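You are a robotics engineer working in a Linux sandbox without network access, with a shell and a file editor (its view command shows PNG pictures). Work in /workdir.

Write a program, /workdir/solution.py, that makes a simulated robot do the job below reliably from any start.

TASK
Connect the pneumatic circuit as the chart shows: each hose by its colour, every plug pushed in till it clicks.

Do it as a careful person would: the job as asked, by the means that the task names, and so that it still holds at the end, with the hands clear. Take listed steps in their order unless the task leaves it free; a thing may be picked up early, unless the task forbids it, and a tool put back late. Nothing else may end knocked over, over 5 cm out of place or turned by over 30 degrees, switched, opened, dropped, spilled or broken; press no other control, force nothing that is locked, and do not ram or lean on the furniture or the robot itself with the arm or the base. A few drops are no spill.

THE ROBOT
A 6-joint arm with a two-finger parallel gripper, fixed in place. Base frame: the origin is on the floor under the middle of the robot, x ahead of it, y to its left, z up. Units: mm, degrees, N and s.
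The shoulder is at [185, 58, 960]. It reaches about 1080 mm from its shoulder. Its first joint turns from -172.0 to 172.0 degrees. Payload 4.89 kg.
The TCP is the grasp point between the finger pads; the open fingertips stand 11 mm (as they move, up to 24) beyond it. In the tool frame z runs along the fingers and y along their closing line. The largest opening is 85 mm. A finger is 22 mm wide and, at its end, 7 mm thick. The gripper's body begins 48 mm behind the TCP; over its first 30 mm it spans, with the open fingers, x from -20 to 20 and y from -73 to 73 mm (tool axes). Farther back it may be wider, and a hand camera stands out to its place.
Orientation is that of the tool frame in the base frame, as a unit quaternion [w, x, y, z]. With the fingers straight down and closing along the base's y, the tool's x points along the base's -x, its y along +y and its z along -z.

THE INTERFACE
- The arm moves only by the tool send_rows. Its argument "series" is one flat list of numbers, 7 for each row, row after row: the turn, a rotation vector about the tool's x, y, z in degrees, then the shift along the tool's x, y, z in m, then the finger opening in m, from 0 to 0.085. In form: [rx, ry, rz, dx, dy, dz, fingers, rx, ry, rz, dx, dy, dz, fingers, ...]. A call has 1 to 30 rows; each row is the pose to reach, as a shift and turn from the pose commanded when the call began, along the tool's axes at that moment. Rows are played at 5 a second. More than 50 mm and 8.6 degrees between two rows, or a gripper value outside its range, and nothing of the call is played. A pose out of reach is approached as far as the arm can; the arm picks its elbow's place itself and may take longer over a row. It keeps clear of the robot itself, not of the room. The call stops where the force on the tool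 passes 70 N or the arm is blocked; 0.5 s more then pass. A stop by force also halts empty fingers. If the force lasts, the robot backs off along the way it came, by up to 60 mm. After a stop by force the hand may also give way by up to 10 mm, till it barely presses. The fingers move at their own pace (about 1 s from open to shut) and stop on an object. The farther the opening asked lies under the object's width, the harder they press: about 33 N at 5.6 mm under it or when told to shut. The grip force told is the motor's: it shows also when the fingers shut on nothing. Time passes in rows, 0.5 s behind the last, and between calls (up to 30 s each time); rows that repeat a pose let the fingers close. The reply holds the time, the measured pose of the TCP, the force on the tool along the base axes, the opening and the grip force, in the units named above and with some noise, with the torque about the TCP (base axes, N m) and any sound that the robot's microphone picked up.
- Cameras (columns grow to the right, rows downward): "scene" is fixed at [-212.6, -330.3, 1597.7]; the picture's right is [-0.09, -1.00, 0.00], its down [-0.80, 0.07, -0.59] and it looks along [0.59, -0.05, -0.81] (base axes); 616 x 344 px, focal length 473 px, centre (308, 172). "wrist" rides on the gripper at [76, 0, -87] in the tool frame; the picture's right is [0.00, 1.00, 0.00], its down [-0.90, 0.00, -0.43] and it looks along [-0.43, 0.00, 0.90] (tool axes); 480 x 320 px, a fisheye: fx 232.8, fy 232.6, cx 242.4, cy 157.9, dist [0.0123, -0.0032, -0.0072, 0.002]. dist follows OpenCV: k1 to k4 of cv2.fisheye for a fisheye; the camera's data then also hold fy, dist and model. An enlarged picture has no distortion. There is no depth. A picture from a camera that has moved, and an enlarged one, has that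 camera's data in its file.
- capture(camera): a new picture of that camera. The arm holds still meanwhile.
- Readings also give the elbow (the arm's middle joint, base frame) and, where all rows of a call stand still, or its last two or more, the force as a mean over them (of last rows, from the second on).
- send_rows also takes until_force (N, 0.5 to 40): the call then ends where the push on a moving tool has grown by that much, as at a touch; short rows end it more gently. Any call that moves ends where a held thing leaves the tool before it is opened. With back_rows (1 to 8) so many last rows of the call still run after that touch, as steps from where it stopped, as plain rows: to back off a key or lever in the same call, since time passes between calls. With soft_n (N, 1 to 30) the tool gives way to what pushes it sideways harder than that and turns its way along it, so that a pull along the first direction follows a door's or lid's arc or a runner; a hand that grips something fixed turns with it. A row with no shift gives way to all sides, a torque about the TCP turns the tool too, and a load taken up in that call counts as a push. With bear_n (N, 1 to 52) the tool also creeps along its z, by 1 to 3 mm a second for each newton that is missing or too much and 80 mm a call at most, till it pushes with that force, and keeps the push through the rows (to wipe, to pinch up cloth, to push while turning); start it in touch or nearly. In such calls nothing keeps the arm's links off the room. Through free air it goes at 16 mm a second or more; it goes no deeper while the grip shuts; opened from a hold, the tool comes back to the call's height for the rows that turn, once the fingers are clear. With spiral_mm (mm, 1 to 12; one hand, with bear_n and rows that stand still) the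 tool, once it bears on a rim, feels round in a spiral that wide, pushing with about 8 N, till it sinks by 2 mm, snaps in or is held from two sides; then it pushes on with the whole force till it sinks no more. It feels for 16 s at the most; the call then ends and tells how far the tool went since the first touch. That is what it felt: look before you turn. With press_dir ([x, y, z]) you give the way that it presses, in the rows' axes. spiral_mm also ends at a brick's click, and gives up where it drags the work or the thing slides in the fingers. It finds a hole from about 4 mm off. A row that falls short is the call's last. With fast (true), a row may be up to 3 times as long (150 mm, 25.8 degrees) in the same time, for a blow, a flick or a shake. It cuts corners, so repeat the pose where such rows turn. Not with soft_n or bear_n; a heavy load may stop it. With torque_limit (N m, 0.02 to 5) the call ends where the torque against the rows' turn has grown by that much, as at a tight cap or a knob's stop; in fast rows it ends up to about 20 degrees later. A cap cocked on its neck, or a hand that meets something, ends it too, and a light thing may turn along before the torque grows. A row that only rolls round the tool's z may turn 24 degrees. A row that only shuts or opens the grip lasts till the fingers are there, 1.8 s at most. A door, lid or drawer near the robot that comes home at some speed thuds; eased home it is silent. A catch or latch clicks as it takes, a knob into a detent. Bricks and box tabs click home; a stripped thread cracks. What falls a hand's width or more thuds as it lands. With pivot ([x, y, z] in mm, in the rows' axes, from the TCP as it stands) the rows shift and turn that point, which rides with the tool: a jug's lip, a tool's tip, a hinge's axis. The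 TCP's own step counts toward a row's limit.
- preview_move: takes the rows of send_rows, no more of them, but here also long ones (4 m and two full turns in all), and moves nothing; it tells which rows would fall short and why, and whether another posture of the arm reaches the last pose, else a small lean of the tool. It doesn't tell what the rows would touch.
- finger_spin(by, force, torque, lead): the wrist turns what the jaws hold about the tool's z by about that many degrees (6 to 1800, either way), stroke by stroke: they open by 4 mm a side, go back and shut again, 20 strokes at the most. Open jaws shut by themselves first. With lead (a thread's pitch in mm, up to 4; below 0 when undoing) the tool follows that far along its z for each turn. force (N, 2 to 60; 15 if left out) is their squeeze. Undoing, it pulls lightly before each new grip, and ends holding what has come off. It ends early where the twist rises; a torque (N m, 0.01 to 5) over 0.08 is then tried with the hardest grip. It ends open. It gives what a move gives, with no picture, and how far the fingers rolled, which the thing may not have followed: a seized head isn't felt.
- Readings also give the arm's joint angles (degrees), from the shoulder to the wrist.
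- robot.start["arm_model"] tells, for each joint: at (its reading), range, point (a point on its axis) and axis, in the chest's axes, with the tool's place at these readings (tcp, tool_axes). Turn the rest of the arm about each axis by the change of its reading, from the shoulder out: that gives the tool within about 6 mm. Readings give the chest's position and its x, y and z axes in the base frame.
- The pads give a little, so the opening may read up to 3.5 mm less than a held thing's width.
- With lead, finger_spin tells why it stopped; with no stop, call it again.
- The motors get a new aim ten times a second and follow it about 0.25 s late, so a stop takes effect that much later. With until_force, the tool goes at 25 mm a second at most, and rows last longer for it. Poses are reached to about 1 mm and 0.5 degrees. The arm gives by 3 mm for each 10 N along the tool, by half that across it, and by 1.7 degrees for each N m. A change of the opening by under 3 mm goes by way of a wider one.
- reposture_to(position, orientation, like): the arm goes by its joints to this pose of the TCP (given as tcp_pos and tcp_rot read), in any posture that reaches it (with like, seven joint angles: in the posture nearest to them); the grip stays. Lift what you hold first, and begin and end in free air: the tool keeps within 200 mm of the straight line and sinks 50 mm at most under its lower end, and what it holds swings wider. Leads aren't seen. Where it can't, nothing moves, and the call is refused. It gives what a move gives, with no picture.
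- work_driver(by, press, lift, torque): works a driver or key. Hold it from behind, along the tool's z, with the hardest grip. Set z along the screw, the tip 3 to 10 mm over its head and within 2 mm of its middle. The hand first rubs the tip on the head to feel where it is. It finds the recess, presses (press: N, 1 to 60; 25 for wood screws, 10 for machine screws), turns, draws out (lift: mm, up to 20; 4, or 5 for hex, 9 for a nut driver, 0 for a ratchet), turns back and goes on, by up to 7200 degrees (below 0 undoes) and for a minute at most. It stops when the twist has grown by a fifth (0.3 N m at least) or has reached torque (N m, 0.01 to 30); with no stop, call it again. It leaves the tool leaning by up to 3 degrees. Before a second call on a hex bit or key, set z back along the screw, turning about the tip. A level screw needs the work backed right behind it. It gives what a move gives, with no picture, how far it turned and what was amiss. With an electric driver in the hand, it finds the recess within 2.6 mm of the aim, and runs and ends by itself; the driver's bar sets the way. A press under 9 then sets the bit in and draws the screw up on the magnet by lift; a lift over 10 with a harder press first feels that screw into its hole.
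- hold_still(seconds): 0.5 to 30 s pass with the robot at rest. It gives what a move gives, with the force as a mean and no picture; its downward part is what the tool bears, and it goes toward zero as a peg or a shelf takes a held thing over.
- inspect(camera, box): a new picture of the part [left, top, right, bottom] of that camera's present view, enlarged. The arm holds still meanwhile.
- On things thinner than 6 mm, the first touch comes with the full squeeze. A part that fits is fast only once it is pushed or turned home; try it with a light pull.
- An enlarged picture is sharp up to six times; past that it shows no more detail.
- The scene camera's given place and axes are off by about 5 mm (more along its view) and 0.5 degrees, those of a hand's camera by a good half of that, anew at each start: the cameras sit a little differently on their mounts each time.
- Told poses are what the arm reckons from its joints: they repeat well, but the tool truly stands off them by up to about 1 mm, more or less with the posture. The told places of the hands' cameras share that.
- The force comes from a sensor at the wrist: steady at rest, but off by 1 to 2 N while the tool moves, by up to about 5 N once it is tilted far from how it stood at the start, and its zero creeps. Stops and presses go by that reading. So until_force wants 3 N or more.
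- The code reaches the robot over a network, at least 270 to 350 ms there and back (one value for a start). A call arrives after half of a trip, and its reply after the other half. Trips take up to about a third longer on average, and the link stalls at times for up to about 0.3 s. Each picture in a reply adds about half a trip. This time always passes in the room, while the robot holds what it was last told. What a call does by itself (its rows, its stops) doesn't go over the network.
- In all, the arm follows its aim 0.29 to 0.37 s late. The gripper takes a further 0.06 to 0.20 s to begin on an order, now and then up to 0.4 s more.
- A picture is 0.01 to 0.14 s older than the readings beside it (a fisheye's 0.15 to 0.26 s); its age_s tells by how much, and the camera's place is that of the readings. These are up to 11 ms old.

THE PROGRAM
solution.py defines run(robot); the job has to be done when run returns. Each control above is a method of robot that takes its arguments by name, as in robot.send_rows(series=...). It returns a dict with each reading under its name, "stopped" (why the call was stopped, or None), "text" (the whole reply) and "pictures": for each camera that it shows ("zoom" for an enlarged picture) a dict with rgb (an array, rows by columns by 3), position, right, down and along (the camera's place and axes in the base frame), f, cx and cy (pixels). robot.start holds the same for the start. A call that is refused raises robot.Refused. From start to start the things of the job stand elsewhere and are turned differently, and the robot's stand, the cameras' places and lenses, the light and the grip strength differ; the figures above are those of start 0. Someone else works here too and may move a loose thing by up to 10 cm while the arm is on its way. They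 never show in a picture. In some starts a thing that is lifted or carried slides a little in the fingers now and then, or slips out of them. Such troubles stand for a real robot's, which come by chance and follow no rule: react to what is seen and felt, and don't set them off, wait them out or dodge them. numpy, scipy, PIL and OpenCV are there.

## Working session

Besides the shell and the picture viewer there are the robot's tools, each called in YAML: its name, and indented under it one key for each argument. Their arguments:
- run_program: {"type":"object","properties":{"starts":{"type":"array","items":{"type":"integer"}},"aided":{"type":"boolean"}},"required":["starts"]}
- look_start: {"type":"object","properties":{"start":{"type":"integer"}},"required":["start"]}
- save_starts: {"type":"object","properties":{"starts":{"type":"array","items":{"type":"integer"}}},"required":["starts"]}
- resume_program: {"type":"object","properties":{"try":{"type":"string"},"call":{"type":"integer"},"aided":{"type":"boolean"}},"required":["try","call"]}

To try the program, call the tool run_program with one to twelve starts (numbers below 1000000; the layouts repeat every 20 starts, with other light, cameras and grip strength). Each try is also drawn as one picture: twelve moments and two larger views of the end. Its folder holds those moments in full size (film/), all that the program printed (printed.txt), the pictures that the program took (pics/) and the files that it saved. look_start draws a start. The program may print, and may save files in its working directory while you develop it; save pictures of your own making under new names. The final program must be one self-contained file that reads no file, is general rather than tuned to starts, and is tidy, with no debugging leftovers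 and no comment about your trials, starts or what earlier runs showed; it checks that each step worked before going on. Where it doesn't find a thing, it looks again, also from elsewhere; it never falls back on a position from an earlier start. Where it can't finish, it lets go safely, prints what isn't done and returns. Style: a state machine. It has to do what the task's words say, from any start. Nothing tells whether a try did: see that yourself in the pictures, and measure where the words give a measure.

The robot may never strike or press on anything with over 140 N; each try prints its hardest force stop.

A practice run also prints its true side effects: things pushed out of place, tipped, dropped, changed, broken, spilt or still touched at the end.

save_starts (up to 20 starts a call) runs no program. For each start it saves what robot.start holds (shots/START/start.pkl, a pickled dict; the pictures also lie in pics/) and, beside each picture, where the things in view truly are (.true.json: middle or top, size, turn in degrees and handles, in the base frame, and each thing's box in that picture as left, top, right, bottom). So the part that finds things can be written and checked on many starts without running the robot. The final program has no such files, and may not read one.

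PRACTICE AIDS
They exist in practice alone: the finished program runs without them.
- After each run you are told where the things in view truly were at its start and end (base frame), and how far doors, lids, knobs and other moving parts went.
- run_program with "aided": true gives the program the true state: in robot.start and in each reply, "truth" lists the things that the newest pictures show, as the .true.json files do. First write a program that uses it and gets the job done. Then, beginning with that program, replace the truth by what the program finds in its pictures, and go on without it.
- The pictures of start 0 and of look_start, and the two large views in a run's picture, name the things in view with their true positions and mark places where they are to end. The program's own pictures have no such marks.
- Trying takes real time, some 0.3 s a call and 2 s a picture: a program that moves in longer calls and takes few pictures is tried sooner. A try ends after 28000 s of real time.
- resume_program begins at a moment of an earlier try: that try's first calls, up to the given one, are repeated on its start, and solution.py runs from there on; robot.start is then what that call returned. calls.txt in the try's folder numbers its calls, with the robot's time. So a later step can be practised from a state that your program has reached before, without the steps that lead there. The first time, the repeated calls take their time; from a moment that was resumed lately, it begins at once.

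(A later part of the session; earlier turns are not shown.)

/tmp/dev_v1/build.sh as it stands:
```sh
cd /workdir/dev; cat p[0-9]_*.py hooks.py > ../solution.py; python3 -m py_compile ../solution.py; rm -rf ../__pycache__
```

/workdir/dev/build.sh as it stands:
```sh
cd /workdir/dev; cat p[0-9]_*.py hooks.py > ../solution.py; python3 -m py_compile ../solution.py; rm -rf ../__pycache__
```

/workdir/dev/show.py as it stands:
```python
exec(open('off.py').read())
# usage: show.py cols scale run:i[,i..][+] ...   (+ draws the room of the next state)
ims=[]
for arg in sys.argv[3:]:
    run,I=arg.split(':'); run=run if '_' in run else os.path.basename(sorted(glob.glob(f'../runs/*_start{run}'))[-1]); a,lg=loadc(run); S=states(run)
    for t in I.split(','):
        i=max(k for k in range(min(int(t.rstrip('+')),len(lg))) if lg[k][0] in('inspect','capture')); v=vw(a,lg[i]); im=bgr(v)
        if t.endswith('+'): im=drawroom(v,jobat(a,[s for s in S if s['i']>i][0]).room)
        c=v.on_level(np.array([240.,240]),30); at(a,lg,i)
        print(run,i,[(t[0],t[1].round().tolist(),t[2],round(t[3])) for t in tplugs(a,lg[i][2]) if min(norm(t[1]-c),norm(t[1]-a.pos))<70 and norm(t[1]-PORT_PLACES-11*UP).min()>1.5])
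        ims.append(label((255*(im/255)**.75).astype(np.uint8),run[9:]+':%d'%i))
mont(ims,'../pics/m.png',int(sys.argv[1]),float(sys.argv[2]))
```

```bash
cd /workdir/dev; for s in 24:118,142 25:205,242 22:244,272 34:246,274 3:320,346 30:290,316; do r=${s%:*}; g=${s#*:}; echo == $r; awk -v a=${g%,*} -v b=${g#*,} '$1>=a && $1<=b' ../runs/016_start$r/log.txt | grep -v -e ' leg' | sed -E 's/^[0-9]+ +push ([-0-9.]+) ([-0-9.]+) (.*)/\1:\2\3@/; s/False//' | tr '\n' '#' | sed 's/@#/ /g' | tr '#' '\n' | cut -c1-190; done; python3 show.py 5 0.7 24:120,126,136+ 25:222,248+ 22:249,268 34:251 30:316+,346+
```

```text
== 24
118    held 0.53 [ 1.4 -0.3 -0.9] 2.00 ring [-0.5  0.2]
122    held 0.54 [-15.6   1.4   2.9] 22.00 ring [-0.5  0.2]
126    held 0.49 [0.1 0.7 3.1] 2.00 ring [-0.5  0.2]
126 !! setback the black plug does not sit right in the fingers
127 !! put down [-125.  180.    7.] [array([ 27.4, 166.8, 475. ]), array([-150.,  -50.,  475.]), array([-150.,  -50.,  292.]), array([-136.1,  160.7,  170. ]), array([-136.1,  160.7,   56. ]
133    touch [ 1.2  3.3 32. ] [-0.5 -2.8 -1.1]
142 !! search
== 25
210 PLAN t=423 blue [426.7 -35.3   7. ] hd -29 rise 0 sc 1.30 slant 45 jaws 25 gcost 0.0 -> IN h -120 cost 1.6
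212    pregrasp 1.30 [ 1.3 -0.7  0. ] 0.16
215    closed 14.00 24.70 [ 0.3 -0.8  2.3] [-0.5  0.7  0.5]
222    held 0.70 [ 0.6 -0.  -0.7] 0.00 ring [ 0.  -0.4]
224    probe (0, 0) 2.71 4.92
7.89:6.79 6.89:9.84 5.39:13.07 2.19:13.26 2.09:18.19 230 !! press_home
233    neck 8.40 [ 2.4  1.1 -1. ]
10.95:4.92 10.55:11.08 10.25:15.07 9.05:18.66 7.45:21.32 6.75:25.23 240 !! setback the blue plug did not click into IN
== 22
247 PLAN t=486 red [425.5  72.    7. ] hd -42 rise 0 sc 1.15 slant 45 jaws 25 gcost 8.0 -> AIR h -45 cost 8.5 spot [-200.  135.] 150
249    pregrasp 1.19 [-0.5 -0.   0. ] 0.09
250    touch [ 0.4  0.9 10.9] [ 1.2 -1.1  0.3]
252    closed 0.00 14.20 [ 0.7 -0.5  0.5] [ 0.4  0.7 12.1]
252 !! setback the fingers did not close on the red plug
266 PLAN t=519 red [425.2  72.5   7. ] hd -45 rise 0 sc 1.29 slant 45 jaws 25 gcost 8.1 -> AIR h -45 cost 8.6 spot [-200.  135.] 150
268    pregrasp 1.30 [0.  0.1 0. ] 0.04
269    touch [ 0.5  0.2 10.2] [ 1.1 -1.4 -0.1]
271    closed 0.00 14.30 [ 1.3 -1.7  1.2] [-0.4  0.6 12.2]
271 !! setback the fingers did not close on the red plug
== 34
249 PLAN t=529 blue [-106.6   48.7    7. ] hd -66 rise 0 sc 1.01 slant 38 jaws 25 gcost 9.0 -> IN h 0 cost 12.2 spot [-170.   90.] -180
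251    pregrasp 1.05 [ 0.1 -0.   0. ] 0.38
252    touch [ 0.6  0.3 12.9] [-0.4 -1.3  1.7]
254    closed 0.00 29.10 [-0.1 -1.4  0.2] [ 0.6  0.  13.9]
254 !! setback the fingers did not close on the blue plug
268 PLAN t=561 blue [-106.6   48.7    7. ] hd -66 rise 0 sc 1.01 slant 45 jaws 19 gcost 13.8 -> IN h 0 cost 16.2 spot [-170.   90.] -180
270    pregrasp 0.98 [ 0.1 -0.   0. ] 0.35
271    touch [-0.1  0.7 10.1] [ 0.1 -1.6  1.5]
273    closed 0.00 25.90 [ 0.8 -1.6  2.3] [-0.1  0.8 12.1]
273 !! setback the fingers did not close on the blue plug
== 3
320    held 0.60 [ 3.5  0.2 -0.9] 0.00 ring [0. 0.]
323    held 0.67 [-0.   0.2  0.1] 0.00 ring [0. 0.]
327    probe (0, 0) 2.47 5.24
8.03:7.92 7.13:10.71 5.33:14.47 3.33:15.92 2.93:21.66 333 !! press_home
336    neck 8.00 [-1.6 -1.3 -0.6]
12.82:4.47 12.62:11.98 11.02:14.49 9.22:15.78True 
== 30
291    closed 14.10 28.60 [ 0.1 -0.3  0.2] [0.1 0.5 0.3]
299    held 0.72 [ 0.1 -1.  -0.4] 0.00 ring [ 0.  -0.2]
303    probe (0, 0) 3.54 5.95
7.46:9.25 4.76:9.27 3.06:12.24True 2.96:18.22True 316 !! search
016_start24 117 [('black', [21.0, 191.0, 98.0], 21, -76)]
016_start24 125 [('black', [21.0, 191.0, 143.0], 21, -77)]
016_start24 125 [('black', [21.0, 191.0, 143.0], 21, -77)]
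016_start25 221 [('blue', [97.0, 89.0, 86.0], 1, -86)]
016_start25 247 [('blue', [96.0, 89.0, 68.0], 6, -77)]
016_start22 248 [('red', [402.0, 72.0, 7.0], 94, 106), ('red', [426.0, 72.0, 6.0], 90, 138)]
016_start22 267 [('red', [402.0, 71.0, 7.0], 95, 104), ('red', [426.0, 72.0, 6.0], 90, 136)]
016_start34 250 [('blue', [-107.0, 49.0, 7.0], 90, -66), ('blue', [-92.0, 55.0, 7.0], 90, -74)]
016_start30 315 []
016_start30 345 [('red', [-71.0, 194.0, 19.0], 26, 49)]
```

View /workdir/pics/m.png

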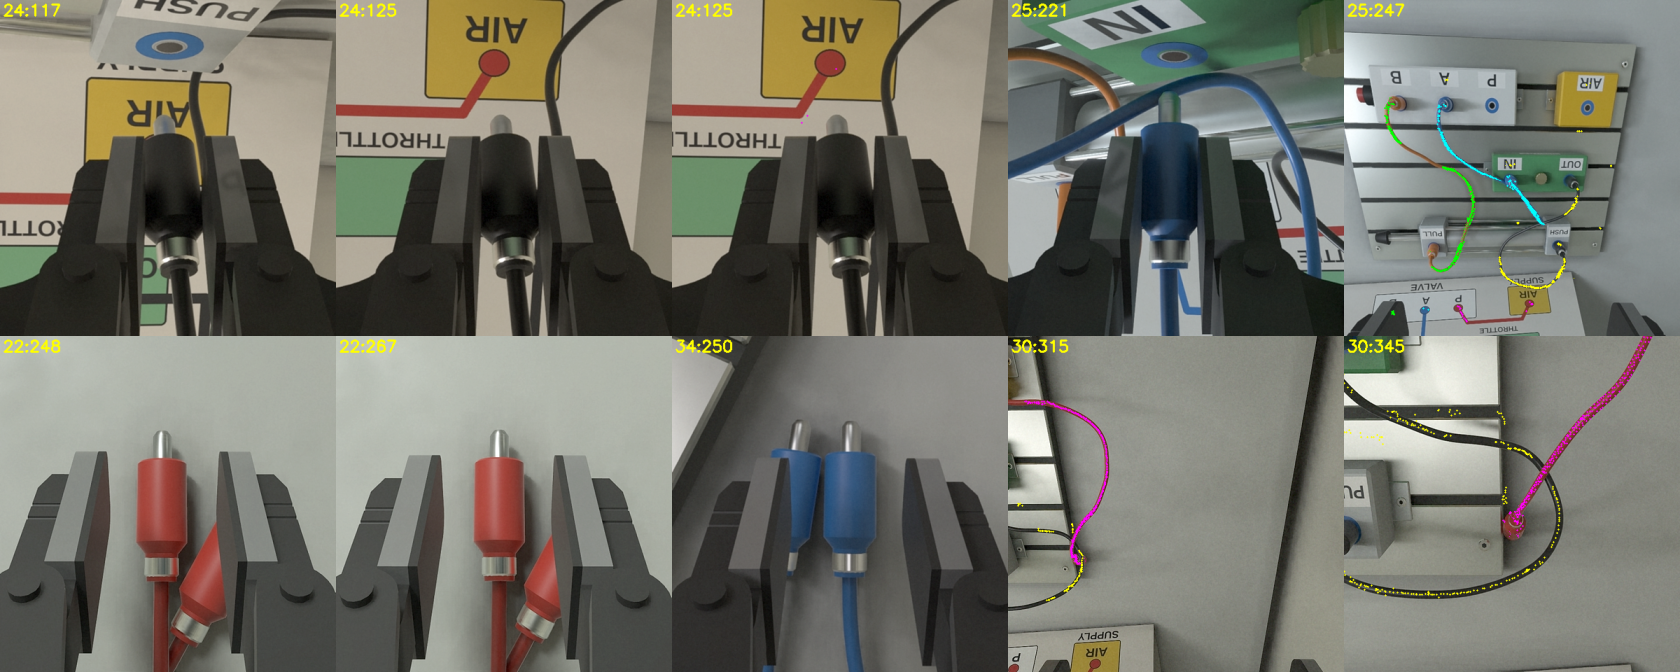

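```bash
cd /workdir/dev && sh build.sh; wc -l p*.py hooks.py; cat p1_core.py
```

```text
  518 p1_core.py
  268 p2_sight.py
  128 p3_room.py
  226 p4_plan.py
  369 p5_job.py
   56 hooks.py
 1565 total
"""Connects the hoses of a pneumatic training board as its chart shows.

Lengths are in mm, angles in degrees. Once the board is found, all places are in the board's
frame: origin on the table under the AIR port, x along the valve, y toward the chart, z up.
"""
import itertools
from collections import Counter
from dataclasses import dataclass

import cv2
import numpy as np
from numpy.lib.stride_tricks import sliding_window_view
from scipy.ndimage import map_coordinates
from scipy.optimize import least_squares
from scipy.spatial import cKDTree
from scipy.spatial.transform import Rotation

UP = np.array([0.0, 0.0, 1.0])
FRONT = -90.0  # heading from the board toward the table's front edge

# The training board and its bench.
PORTS = {name: np.array(place, float) for name, place in {
    "AIR": (0, 0, 54), "P": (120, 0, 54), "A": (175, 0, 54), "B": (230, 0, 54),
    "OUT": (13, 90, 54), "IN": (97, 90, 54), "PUSH": (23, 185, 64), "PULL": (207, 185, 64)}.items()}
PORT_PLACES = np.array(list(PORTS.values()))
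RING_RADIUS = 8.45
SLOT_PITCH = 50.0
BOXES = np.array([
    [(-65, -75, 0), (315, 225, 20)],  # plate
    [(-34, -37, 20), (37, 23, 54)],  # supply
    [(91, -37, 20), (259, 23, 54)],  # valve
    [(259, -19, 25), (284, 5, 49)],  # valve button
    [(-9, 58, 20), (119, 106, 54)],  # throttle
    [(46, 77, 54), (64, 95, 72)],  # throttle knob
    [(5, 150, 20), (225, 200, 64)],  # cylinder
    [(225, 164, 30), (302, 186, 52)],  # piston rod
], float)
CLUTTER = np.array([
    [(583, -95, 0), (800, 300, 55)],  # wash tub
    [(400, 390, 0), (860, 560, 70)],  # cartons along the back
], float)
TABLE_LEFT, TABLE_RIGHT, TABLE_FRONT, TABLE_BACK = -320.0, 585.0, -130.0, 450.0
WALL = -340.0

# The chart leans back behind the board and shows it at about full size; its frame lies in its lower edge.
CHART_PLACE = np.array([100.0, 350.0, 120.0])
CHART_SLOPE = np.array([0.0, 0.5, 0.866])
CHART_DOTS = np.array([(x - 125, 0, 0) + (0.9 * y + 62.5) * CHART_SLOPE for x, y, _ in PORT_PLACES])
CHART_BOX = np.array([(-210, 0, 0), (210, 193, 265)], float)

# Hoses and plugs; places along a plug are counted from the middle of its body toward its tip.
HOSE_LENGTH = 340.0
PLUG_RADIUS, PLUG_FACE, PLUG_TIP, PLUG_TAIL = 7.0, 11.0, 20.5, -21.0
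PLUG_FLANKS = [(18, 2.7), (15.5, 2.7), (13, 2.7), (9.5, 6.85), (7, 6.85), (-9, 6.85),
               (-12, 6.25), (-14, 5.1), (-16, 4.5), (-18.5, 4.5)]  # place and radius
PLUG_RIMS = [(20.5, 1.5, 3), (11, 6.6, 11), (-11, 6.85, 5),
             (-15, 4.5, 5), (-19.6, 4.5, 5), (-21, 3.9, 3)]  # place, radius and weight

TRAVEL_HEIGHT = 290.0  # above the arches of connected hoses
HUB = np.array([130.0, 40.0, TRAVEL_HEIGHT])  # free air over the board
CAMERA = np.array([76.3, 0.0, -86.7])  # in the tool frame
CLEAR_SIGHT = np.array([-0.139, 0.0, 0.990])  # middle of the view that the fingers leave free


class Setback(Exception):
    """A step did not work; the state machine recovers and looks again."""


# ---------------------------------------------------------------- geometry

def norm(v):
    return np.linalg.norm(v, axis=-1)


def unit(v):
    v = np.asarray(v, float)
    return v / np.maximum(norm(v), 1e-9)[..., None]


def level(heading):
    """The horizontal unit vector of a heading."""
    a = np.radians(heading)
    return np.stack([np.cos(a), np.sin(a), np.zeros_like(a)], -1)


def heading_of(v):
    return np.degrees(np.arctan2(v[..., 1], v[..., 0]))


def wrap(angle):
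    return (angle + 180.0) % 360.0 - 180.0


def turn(rotvec):
    return Rotation.from_rotvec(rotvec, degrees=True).as_matrix()


def angle_between(a, b):
    return np.degrees(np.arccos(np.clip((unit(a) * unit(b)).sum(-1), -1, 1)))


def ramp(x, zero, one):
    return np.clip((x - zero) / (one - zero), 0.0, 1.0)


def at_least(point, height):
    return np.maximum(point, [-np.inf, -np.inf, height])


def attitude(heading, pitch=0.0, roll=0.0):
    """Tool axes: fingers down, camera toward the heading, then fingers swung toward it by pitch."""
    heading, pitch, roll = np.broadcast_arrays(heading, pitch, roll)
    swing = turn(np.stack([roll, -pitch, 0 * roll], -1))
    return turn(heading[..., None] * UP) @ swing @ np.diag([1.0, -1.0, -1.0])


def attitude_angles(axes):
    """The inverse of attitude."""
    swing = unit(np.cross(-UP, axes[:, 2])) * angle_between(-UP, axes[:, 2])
    heading = heading_of(turn(-swing) @ axes[:, 0])
    local = turn(-heading * UP) @ swing
    return np.array([heading, -local[1], local[0]])


def viewpoint(target, eye, heading):
    """The tool pose that has its camera at the eye and the target clear of the fingers."""
    sight = unit(np.subtract(target, eye))
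    axes = attitude(heading)
    now = axes @ CLEAR_SIGHT
    axes = turn(unit(np.cross(now, sight)) * angle_between(now, sight)) @ axes
    return eye - axes @ CAMERA, axes


def box_distance(points, low, high):
    beyond = np.maximum(low - points, points - high)
    return norm(np.maximum(beyond, 0)) + np.minimum(beyond.max(-1), 0)


def ground_height(points):
    """Height of the table or the part of the board under each point."""
    xy = np.asarray(points)[..., None, :2]
    over = ((xy >= BOXES[:, 0, :2]) & (xy <= BOXES[:, 1, :2])).all(-1)
    return (over * BOXES[:, 1, 2]).max(-1)


def free_run(origin, directions):
    """How far rays go before they meet the board or the table."""
    d = np.where(np.abs(directions) < 1e-9, 1e-9, directions)
    run = np.where(d[..., 2] < 0, -origin[2] / d[..., 2], 1e5)
    for low, high in BOXES:
        a, b = (low - origin) / d, (high - origin) / d
        near, far = np.minimum(a, b).max(-1), np.maximum(a, b).min(-1)
        run = np.where((near < far) & (near > 0), np.minimum(run, near), run)
    return run


# ---------------------------------------------------------------- arm

CALL_ROWS = 30
BRISK = np.ones(2) / 2
STEADY = np.convolve(np.ones(5), np.ones(6)) / 30  # averages over the swing of a hanging hose


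class Arm:
    """Kinematics and motion of the arm in a chosen upright frame."""

    def __init__(self, robot):
        self.robot = robot
        self.origin, self.yaw = np.zeros(3), 0.0
        self.camera_error = np.zeros(6)
        model = robot.start["arm_model"]
        points, sideways = np.array(model["point"]), np.array(model["axis"][1])
        flat = points - np.outer(points @ sideways, sideways)
        self.shoulder = points[0] + robot.start["chest position"]
        self.upper, self.fore = norm(flat[3] - flat[1]), norm(flat[4] - flat[3])
        self.offsets = (points - points[0]) @ sideways
        self.neck, self.reach = np.abs(model["axis"][5:] @ (model["tcp"] - points[5]))
        self.limits = np.delete(np.array(model["range"]), 2, 0)
        self.jaws = 85.0
        self.clicked = False
        self.note(robot.start)
        self.aim = self.pos, self.axes
        self.camera_offset = robot.start["pictures"]["wrist"]["position"] - self.pos - self.axes @ CAMERA

    def note(self, reply):
        self.reply = reply
        w, x, y, z = reply["tcp_rot"]
        back = turn(-self.yaw * UP)
        self.pos = back @ (reply["tcp_pos"] - self.origin)
        self.axes = back @ Rotation.from_quat([x, y, z, w]).as_matrix()
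        self.force = back @ reply.get("mean force", reply["wrist_force"])
        self.opening = reply["opening"]
        self.clicked |= "snap" in str(reply.get("heard"))

    def shift_frame(self, origin, yaw):
        """Goes over to a frame that is given in the present one."""
        back = turn(-yaw * UP)
        self.origin = self.origin + turn(self.yaw * UP) @ origin
        self.yaw += yaw
        self.shoulder = back @ (self.shoulder - origin)
        self.aim = back @ (self.aim[0] - origin), back @ self.aim[1]
        self.note(self.reply)

    def solve(self, pos, axes):
        """Joint angles (NaN out of reach) and the links as (start, end, radius), for many poses."""
        z = axes[..., 2]
        wrist = pos - self.reach * z
        out = wrist - self.shoulder
        with np.errstate(invalid="ignore"):
            bearing = heading_of(out) - np.degrees(np.arcsin(self.offsets[6] / norm(out[..., :2])))
            ahead, side = level(bearing), level(bearing + 90)
            neck = unit(np.cross(z, side))
            knee = wrist - self.neck * neck
            far, high = ((knee - self.shoulder) * ahead).sum(-1), (knee - self.shoulder)[..., 2]
            bend = np.arccos((far ** 2 + high ** 2 - self.upper ** 2 - self.fore ** 2)
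                             / (2 * self.upper * self.fore))
        lean = np.arctan2(far, high) - np.arctan2(self.fore * np.sin(bend), self.upper + self.fore * np.cos(bend))
        nod = lean + bend + np.arctan2(neck[..., 2], (neck * ahead).sum(-1))
        roll = np.arctan2(-(axes[..., 1] * neck).sum(-1), -(axes[..., 0] * neck).sum(-1))
        joints = np.stack([wrap(bearing + self.yaw), *np.degrees([lean, bend, nod]),
                           angle_between(z, side), -np.degrees(roll)], -1)
        top = self.shoulder + self.upper * (np.sin(lean)[..., None] * ahead + np.cos(lean)[..., None] * UP)
        cuff = knee + (self.offsets[4] - self.offsets[6]) * side
        links = {
            "wrist 3": (wrist + 100 * z, wrist - 20 * z, 43),
            "wrist 2": (wrist, knee - 20 * neck, 43),
            "wrist 1": (knee, cuff - 20 * side, 43),
            "forearm": (cuff, top + self.offsets[3] * side, 45),
            "upper arm": (self.shoulder + self.offsets[1] * side, top + self.offsets[1] * side, 60),
        }
        return joints, links

    def ease(self, pos, axes):
        """How far poses are from the joints' stops and from folding onto the arm; under 0 is too near."""
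        joints, links = self.solve(pos, axes)
        spare = np.minimum(joints - self.limits[:, 0], self.limits[:, 1] - joints).min(-1) - 3
        spare = np.minimum(spare, joints[..., 2] - 15)
        upper = np.linspace(*links["upper arm"][:2], 8, axis=-2)
        for name in ("wrist 3", "wrist 2"):
            balls = np.linspace(*links[name][:2], 3, axis=-2)
            gap = norm(balls[..., None, :] - upper[..., None, :, :]).min((-1, -2))
            spare = np.minimum(spare, (gap - 135) / 3)
        return np.nan_to_num(spare, nan=-100.0)

    def angles(self, pos, axes):
        """Heading, pitch and roll of a pose, the heading unwound as the last joint has it."""
        angles = attitude_angles(axes)
        joints, _ = self.solve(pos, axes)
        wound = np.nan_to_num(joints[0] - self.yaw - joints[5] + 180)
        angles[0] = wound + wrap(angles[0] - wound)
        return angles

    def route(self, poses, pace=44.0, blend=BRISK, start=None):
        """Rows from the start or the present aim through the poses, blended so that each call begins and ends softly."""
        knots = [np.r_[pos, self.angles(pos, axes)] for pos, axes in [start or self.aim, *poses]]
        steps = [knots[0]]
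        for a, b in zip(knots, knots[1:]):
            swing = abs(b[3] - a[3]) * 0.25 + norm(b[3:] - a[3:])
            steps += list(np.linspace(a, b, int(max(norm(b[:3] - a[:3]) / pace, swing / 8.0)) + 2)[1:])
        spare = len(blend) - 1
        calls = [np.pad(steps[first:first + CALL_ROWS - spare + 1], [(spare - 1, spare), (0, 0)], "edge")
                 for first in range(0, len(steps) - 1, CALL_ROWS - spare)]
        rows = np.vstack([sliding_window_view(call, len(blend), axis=0) @ blend for call in calls])
        return rows[:, :3], attitude(*rows[:, 3:].T)

    def play(self, places, attitudes, jaws=None, **guards):
        """Sends rows. Returns whether a guard ended them early; any other stop is a setback."""
        self.jaws = self.jaws if jaws is None else jaws
        for first in range(0, len(places), CALL_ROWS):
            pos, axes = places[first:first + CALL_ROWS], attitudes[first:first + CALL_ROWS]
            start, frame = self.aim
            rows = np.column_stack([Rotation.from_matrix(frame.T @ axes).as_rotvec(degrees=True),
                                    (pos - start) @ frame / 1000, np.full(len(pos), self.jaws / 1000)])
            self.note(self.robot.send_rows(series=rows.ravel().tolist(), **guards))
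            self.aim = pos[-1], axes[-1]
            short = "approached as far as" in self.reply["text"]
            if self.reply["stopped"] or short:
                self.aim = self.pos, self.axes
                if short or not guards or "left the tool" in self.reply["stopped"]:
                    raise Setback(f"a move ended early ({self.reply['stopped'] or 'out of reach'})")
                return True
        return False

    def slide(self, goal, pace=25.0, rest=0, jaws=None, **guards):
        """Goes straight to the goal without turning, and stays there for rest rows."""
        start, axes = self.aim
        places = np.linspace(start, goal, int(norm(goal - start) / pace) + 2)[1:]
        places = np.vstack([places, np.tile(goal, (rest, 1))])
        return self.play(places, np.tile(axes, (len(places), 1, 1)), jaws, **guards)

    def settle(self, pos, axes):
        """Goes to a pose nearby, in free air, and takes out what the reading is off by."""
        for _ in range(3):
            self.aim = self.pos, self.axes
            if norm(self.pos - pos) > 0.4 or np.abs(self.axes - axes).max() > 0.02:
                self.play(*self.route([(pos, axes)] * 2, pace=12.0))
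        self.aim = self.pos, self.axes

    def view(self, picture, camera="wrist"):
        if camera == "wrist":
            return View(picture, self.origin + self.camera_offset, self.yaw, self.camera_error)
        return View(picture, self.origin, self.yaw, np.zeros(6))

    def capture(self, camera="wrist"):
        return self.view(self.robot.capture(camera=camera)["pictures"][camera], camera)

    def enlarge(self, camera, pixel, half):
        height, width = self.robot.start["pictures"][camera]["rgb"].shape[:2]
        half = min(half, height / 2 - 1)
        x, y = np.clip(pixel, half, [width - half, height - half])
        box = [int(round(v)) for v in (x - half, y - half, x + half, y + half)]
        return self.view(self.robot.inspect(camera=camera, box=box)["pictures"]["zoom"], camera)

    def zoom(self, target, radius):
        """An enlarged wrist picture of what lies within the radius of the target."""
        lens = self.view(self.robot.start["pictures"]["wrist"])
        local = self.axes.T @ (target - self.pos) - CAMERA
        pixel = lens.pixels(np.array([[0, 1, 0], [-0.903, 0, -0.429], [-0.429, 0, 0.903]]) @ local)
        return self.enlarge("wrist", pixel, max(36.0, lens.focal[0] * np.arctan(radius / norm(local))))


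# ---------------------------------------------------------------- pictures

COLOURS = ("orange", "black", "blue", "red")
HUES = {"red": (-4, 17), "orange": (23.5, 10.5), "yellow": (47, 13), "green": (130, 25), "blue": (215, 25)}


class View:
    """A picture with its camera, in the arm's present frame."""

    def __init__(self, picture, origin, yaw, error):
        back = turn(-yaw * UP)
        left, _, right = np.linalg.svd(np.column_stack([picture[k] for k in ("right", "down", "along")]))
        axes = back @ left @ right
        self.pos = back @ (picture["position"] - origin) + axes @ error[:3]
        self.axes = axes @ turn(error[3:])
        self.focal = np.array([picture["f"], picture.get("fy", picture["f"])])
        self.centre = np.array([picture["cx"], picture["cy"]]) - 0.5
        self.bulge = picture.get("dist")
        self.rgb = picture["rgb"]
        self.maps = {}

    def bent(self, angle):
        return 1 + sum(k * angle ** (2 * n + 2) for n, k in enumerate(self.bulge))

    def pixels(self, local):
        if self.bulge is None:
            return local[..., :2] / np.maximum(local[..., 2:], 1e-3) * self.focal + self.centre
        off = norm(local[..., :2]) + 1e-9
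        angle = np.arctan2(off, local[..., 2])
        return local[..., :2] * (angle * self.bent(angle) / off)[..., None] * self.focal + self.centre

    def project(self, points):
        return self.pixels((points - self.pos) @ self.axes)

    def rays(self, pixels):
        xy = (np.asarray(pixels, float) - self.centre) / self.focal
        if self.bulge is not None:
            off = norm(xy) + 1e-9
            angle = off / self.bent(off / self.bent(off))
            xy = xy * (np.tan(angle) / off)[..., None]
        return unit(np.concatenate([xy, np.ones_like(xy[..., :1])], -1)) @ self.axes.T

    def on_level(self, pixels, height):
        rays = self.rays(pixels)
        return self.pos + rays * ((height - self.pos[2]) / rays[..., 2])[..., None]

    def scale(self, point):
        """Pixels per mm at a point."""
        offset = point - self.pos
        return self.focal[0] / (offset @ self.axes[:, 2] if self.bulge is None else norm(offset))

    def contains(self, pixels, border=2):
        return ((pixels >= border) & (pixels < np.array(self.rgb.shape[1::-1]) - border)).all(-1)

    def balanced(self):
        """The picture, smoothed, with its grey surfaces made neutral and of brightness 1."""
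        if "balanced" not in self.maps:
            image = cv2.GaussianBlur(self.rgb.astype(np.float32), (0, 0), 0.7)
            some = image[::4, ::4].reshape(-1, 3)
            top = some.max(1)
            grey = some[(np.ptp(some, axis=1) < 0.36 * top) & (top > 0.4 * np.percentile(top, 85)) & (top < 245)]
            self.maps["balanced"] = image / (np.median(grey, 0) if len(grey) > 50 else 128.0)
        return self.maps["balanced"]

    def tint(self, colour):
        """The saturation of each pixel that has the colour's hue."""
        if colour not in self.maps:
            hue, saturation, value = cv2.split(cv2.cvtColor(self.balanced(), cv2.COLOR_RGB2HSV))
            middle, spread = HUES[colour]
            near = ramp(np.abs(wrap(hue - middle)), spread + 1.5, spread - 1.5)
            self.maps[colour] = near * saturation * value / (value + 0.08)
        return self.maps[colour]

    def blackness(self, scale):
        """0 to 1: dark patches up to a plug's width and dark lines of a hose's, their highlights aside."""
        value = self.balanced().max(-1) + 0.02
        found = np.zeros_like(value)
        for highlight, width, grey, black in ((6, 30, 0.56, 0.38), (1.5, 9, 0.75, 0.52)):
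            matt = cv2.morphologyEx(value, cv2.MORPH_OPEN, disc(highlight * scale))
            around = cv2.morphologyEx(matt, cv2.MORPH_CLOSE, np.ones_like(disc(width * scale)))
            found = np.maximum(found, ramp(matt / around, grey, black) * ramp(matt, grey + 0.05, black + 0.05))
        return found * ramp(np.max([self.tint(colour) for colour in HUES], 0), 0.45, 0.3)

    def likeness(self, colour, scale):
        """0 to 1: how much each pixel looks like a hose, a plug or a dot of the colour."""
        return self.blackness(scale) if colour == "black" else ramp(self.tint(colour), 0.15, 0.5)

    def colours(self, pixels):
        return np.stack([sample(plane, pixels) for plane in np.moveaxis(self.balanced(), -1, 0)], -1)


def disc(diameter):
    size = int(diameter) // 2 * 2 + 1
    return cv2.getStructuringElement(cv2.MORPH_ELLIPSE, (size, size))


def sample(image, pixels):
    return map_coordinates(image, [pixels[..., 1], pixels[..., 0]], order=1, mode="nearest")


def blobs(mask, least=1, most=np.inf):
    """Middles and areas of a mask's patches, the largest first."""
    _, _, stats, middles = cv2.connectedComponentsWithStats(mask.astype(np.uint8))
    areas = stats[1:, cv2.CC_STAT_AREA]
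    keep = [k for k in np.argsort(-areas) if least <= areas[k] <= most]
    return middles[1:][keep], areas[keep]


def find_rings(view):
    """Pixels of the middles of all whole blue rings."""
    outlines, nesting = cv2.findContours((view.tint("blue") > 0.25).astype(np.uint8),
                                         cv2.RETR_CCOMP, cv2.CHAIN_APPROX_NONE)
    found = []
    for k, outline in enumerate(outlines):
        if nesting[0, k, 3] < 0 and len(outline) > 14:
            middle, (a, b), _ = cv2.fitEllipse(outline)
            if min(a, b) > 0.4 * max(a, b) and abs(cv2.contourArea(outline) / (np.pi * a * b / 4) - 1) < 0.08:
                found.append((-a * b, *middle))
    return np.array(sorted(found)[:20]).reshape(-1, 3)[:, 1:]


def placed(model, pose):
    """Model points moved by a pose (x, y, z, yaw)."""
    return model @ turn(pose[3] * UP).T + pose[:3]


def match_pattern(view, pixels, model, heights, slack):
    """The upright pose that puts most model points on marks in the picture, and their count."""
    best = (0.0, 0, None)
    if len(pixels) < 4:
        return None, 0
    shape = model[:, 0] + 1j * model[:, 1]
    first, second = np.triu_indices(len(model), 1)
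    sides = shape[second] - shape[first]
    for height in heights:
        spots = view.on_level(pixels[None], height + model[:, 2:])
        spots = spots[..., 0] + 1j * spots[..., 1]
        seen = spots[second][:, None, :] - spots[first][:, :, None]
        fits = (np.abs(np.abs(seen) - np.abs(sides)[:, None, None]) < slack / 2) & (np.abs(seen) > 150)
        pair, a, b = np.nonzero(fits)
        if len(pair) == 0:
            continue
        spin = np.exp(1j * np.angle(seen[pair, a, b] / sides[pair]))
        shift = spots[first[pair], a] - spin * shape[first[pair]]
        miss = np.abs((shift[:, None] + spin[:, None] * shape)[..., None] - spots).min(-1)
        score = np.maximum(0, 1 - (miss / slack) ** 2).sum(1)
        k = score.argmax()
        if score[k] > best[0]:
            pose = np.array([shift[k].real, shift[k].imag, height, np.degrees(np.angle(spin[k]))])
            best = (score[k], int((miss[k] < slack).sum()), pose)
    return best[2], best[1]


def board_pose(view):
    """The pose of the board if the picture shows the pattern of its ports."""
    heights = np.arange(view.pos[2] - 1400, view.pos[2] - 150, 8.0)
    pose, count = match_pattern(view, find_rings(view), PORT_PLACES, heights, 7.0)
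    if count < 6:
        return None
    beside_air = placed(PORTS["AIR"] + 18 * level(np.array([0.0, 90.0, 180.0])), pose)
    return pose if sample(view.tint("yellow"), view.project(beside_air)).mean() > 0.2 else None


def board_hints(view):
    """Pixels and sizes of green patches with a yellow one beside them, as throttle and supply are."""
    greens, green_areas = blobs(view.tint("green") > 0.3, 20)
    yellows, yellow_areas = blobs(view.tint("yellow") > 0.45, 12)
    hints = []
    for green, area in zip(greens[:6], green_areas):
        if ((norm(yellows - green) < 3.5 * np.sqrt(area)) & (yellow_areas < 4 * area)).any():
            hints.append((green, 3.5 * np.sqrt(area)))
    return hints


def fit_board(views):
    """The board's pose and the camera's mounting error that best explain the rings in the views."""
    sightings = []
    for view in views:
        rings = find_rings(view)
        pose, count = match_pattern(view, rings, PORT_PLACES, np.arange(-48.0, 49, 6), 6.0)
        if count >= 4:
            ports = placed(PORT_PLACES, pose)
            gaps = norm(view.project(ports)[:, None] - rings) / view.scale(ports)[:, None]
            whole = gaps.min(1) < 5
            sightings.append((view, PORT_PLACES[whole], rings[gaps.argmin(1)[whole]]))
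    if not sightings:
        raise Setback("the board's ports are not in view")

    def misfit(x):
        parts = [view.pixels(((placed(ports, x[:4]) - view.pos) @ view.axes - x[4:7]) @ turn(x[7:])) - rings
                 for view, ports, rings in sightings]
        return np.r_[np.concatenate(parts).ravel(), 0.1 * x[4:7], x[7:]]

    fit = least_squares(misfit, np.zeros(10), loss="soft_l1", f_scale=0.5)
    if np.median(np.abs(fit.fun)) > 1.0:
        raise Setback("the ports in view do not fit the board")
    return fit.x[:4], fit.x[4:], len(sightings)
```

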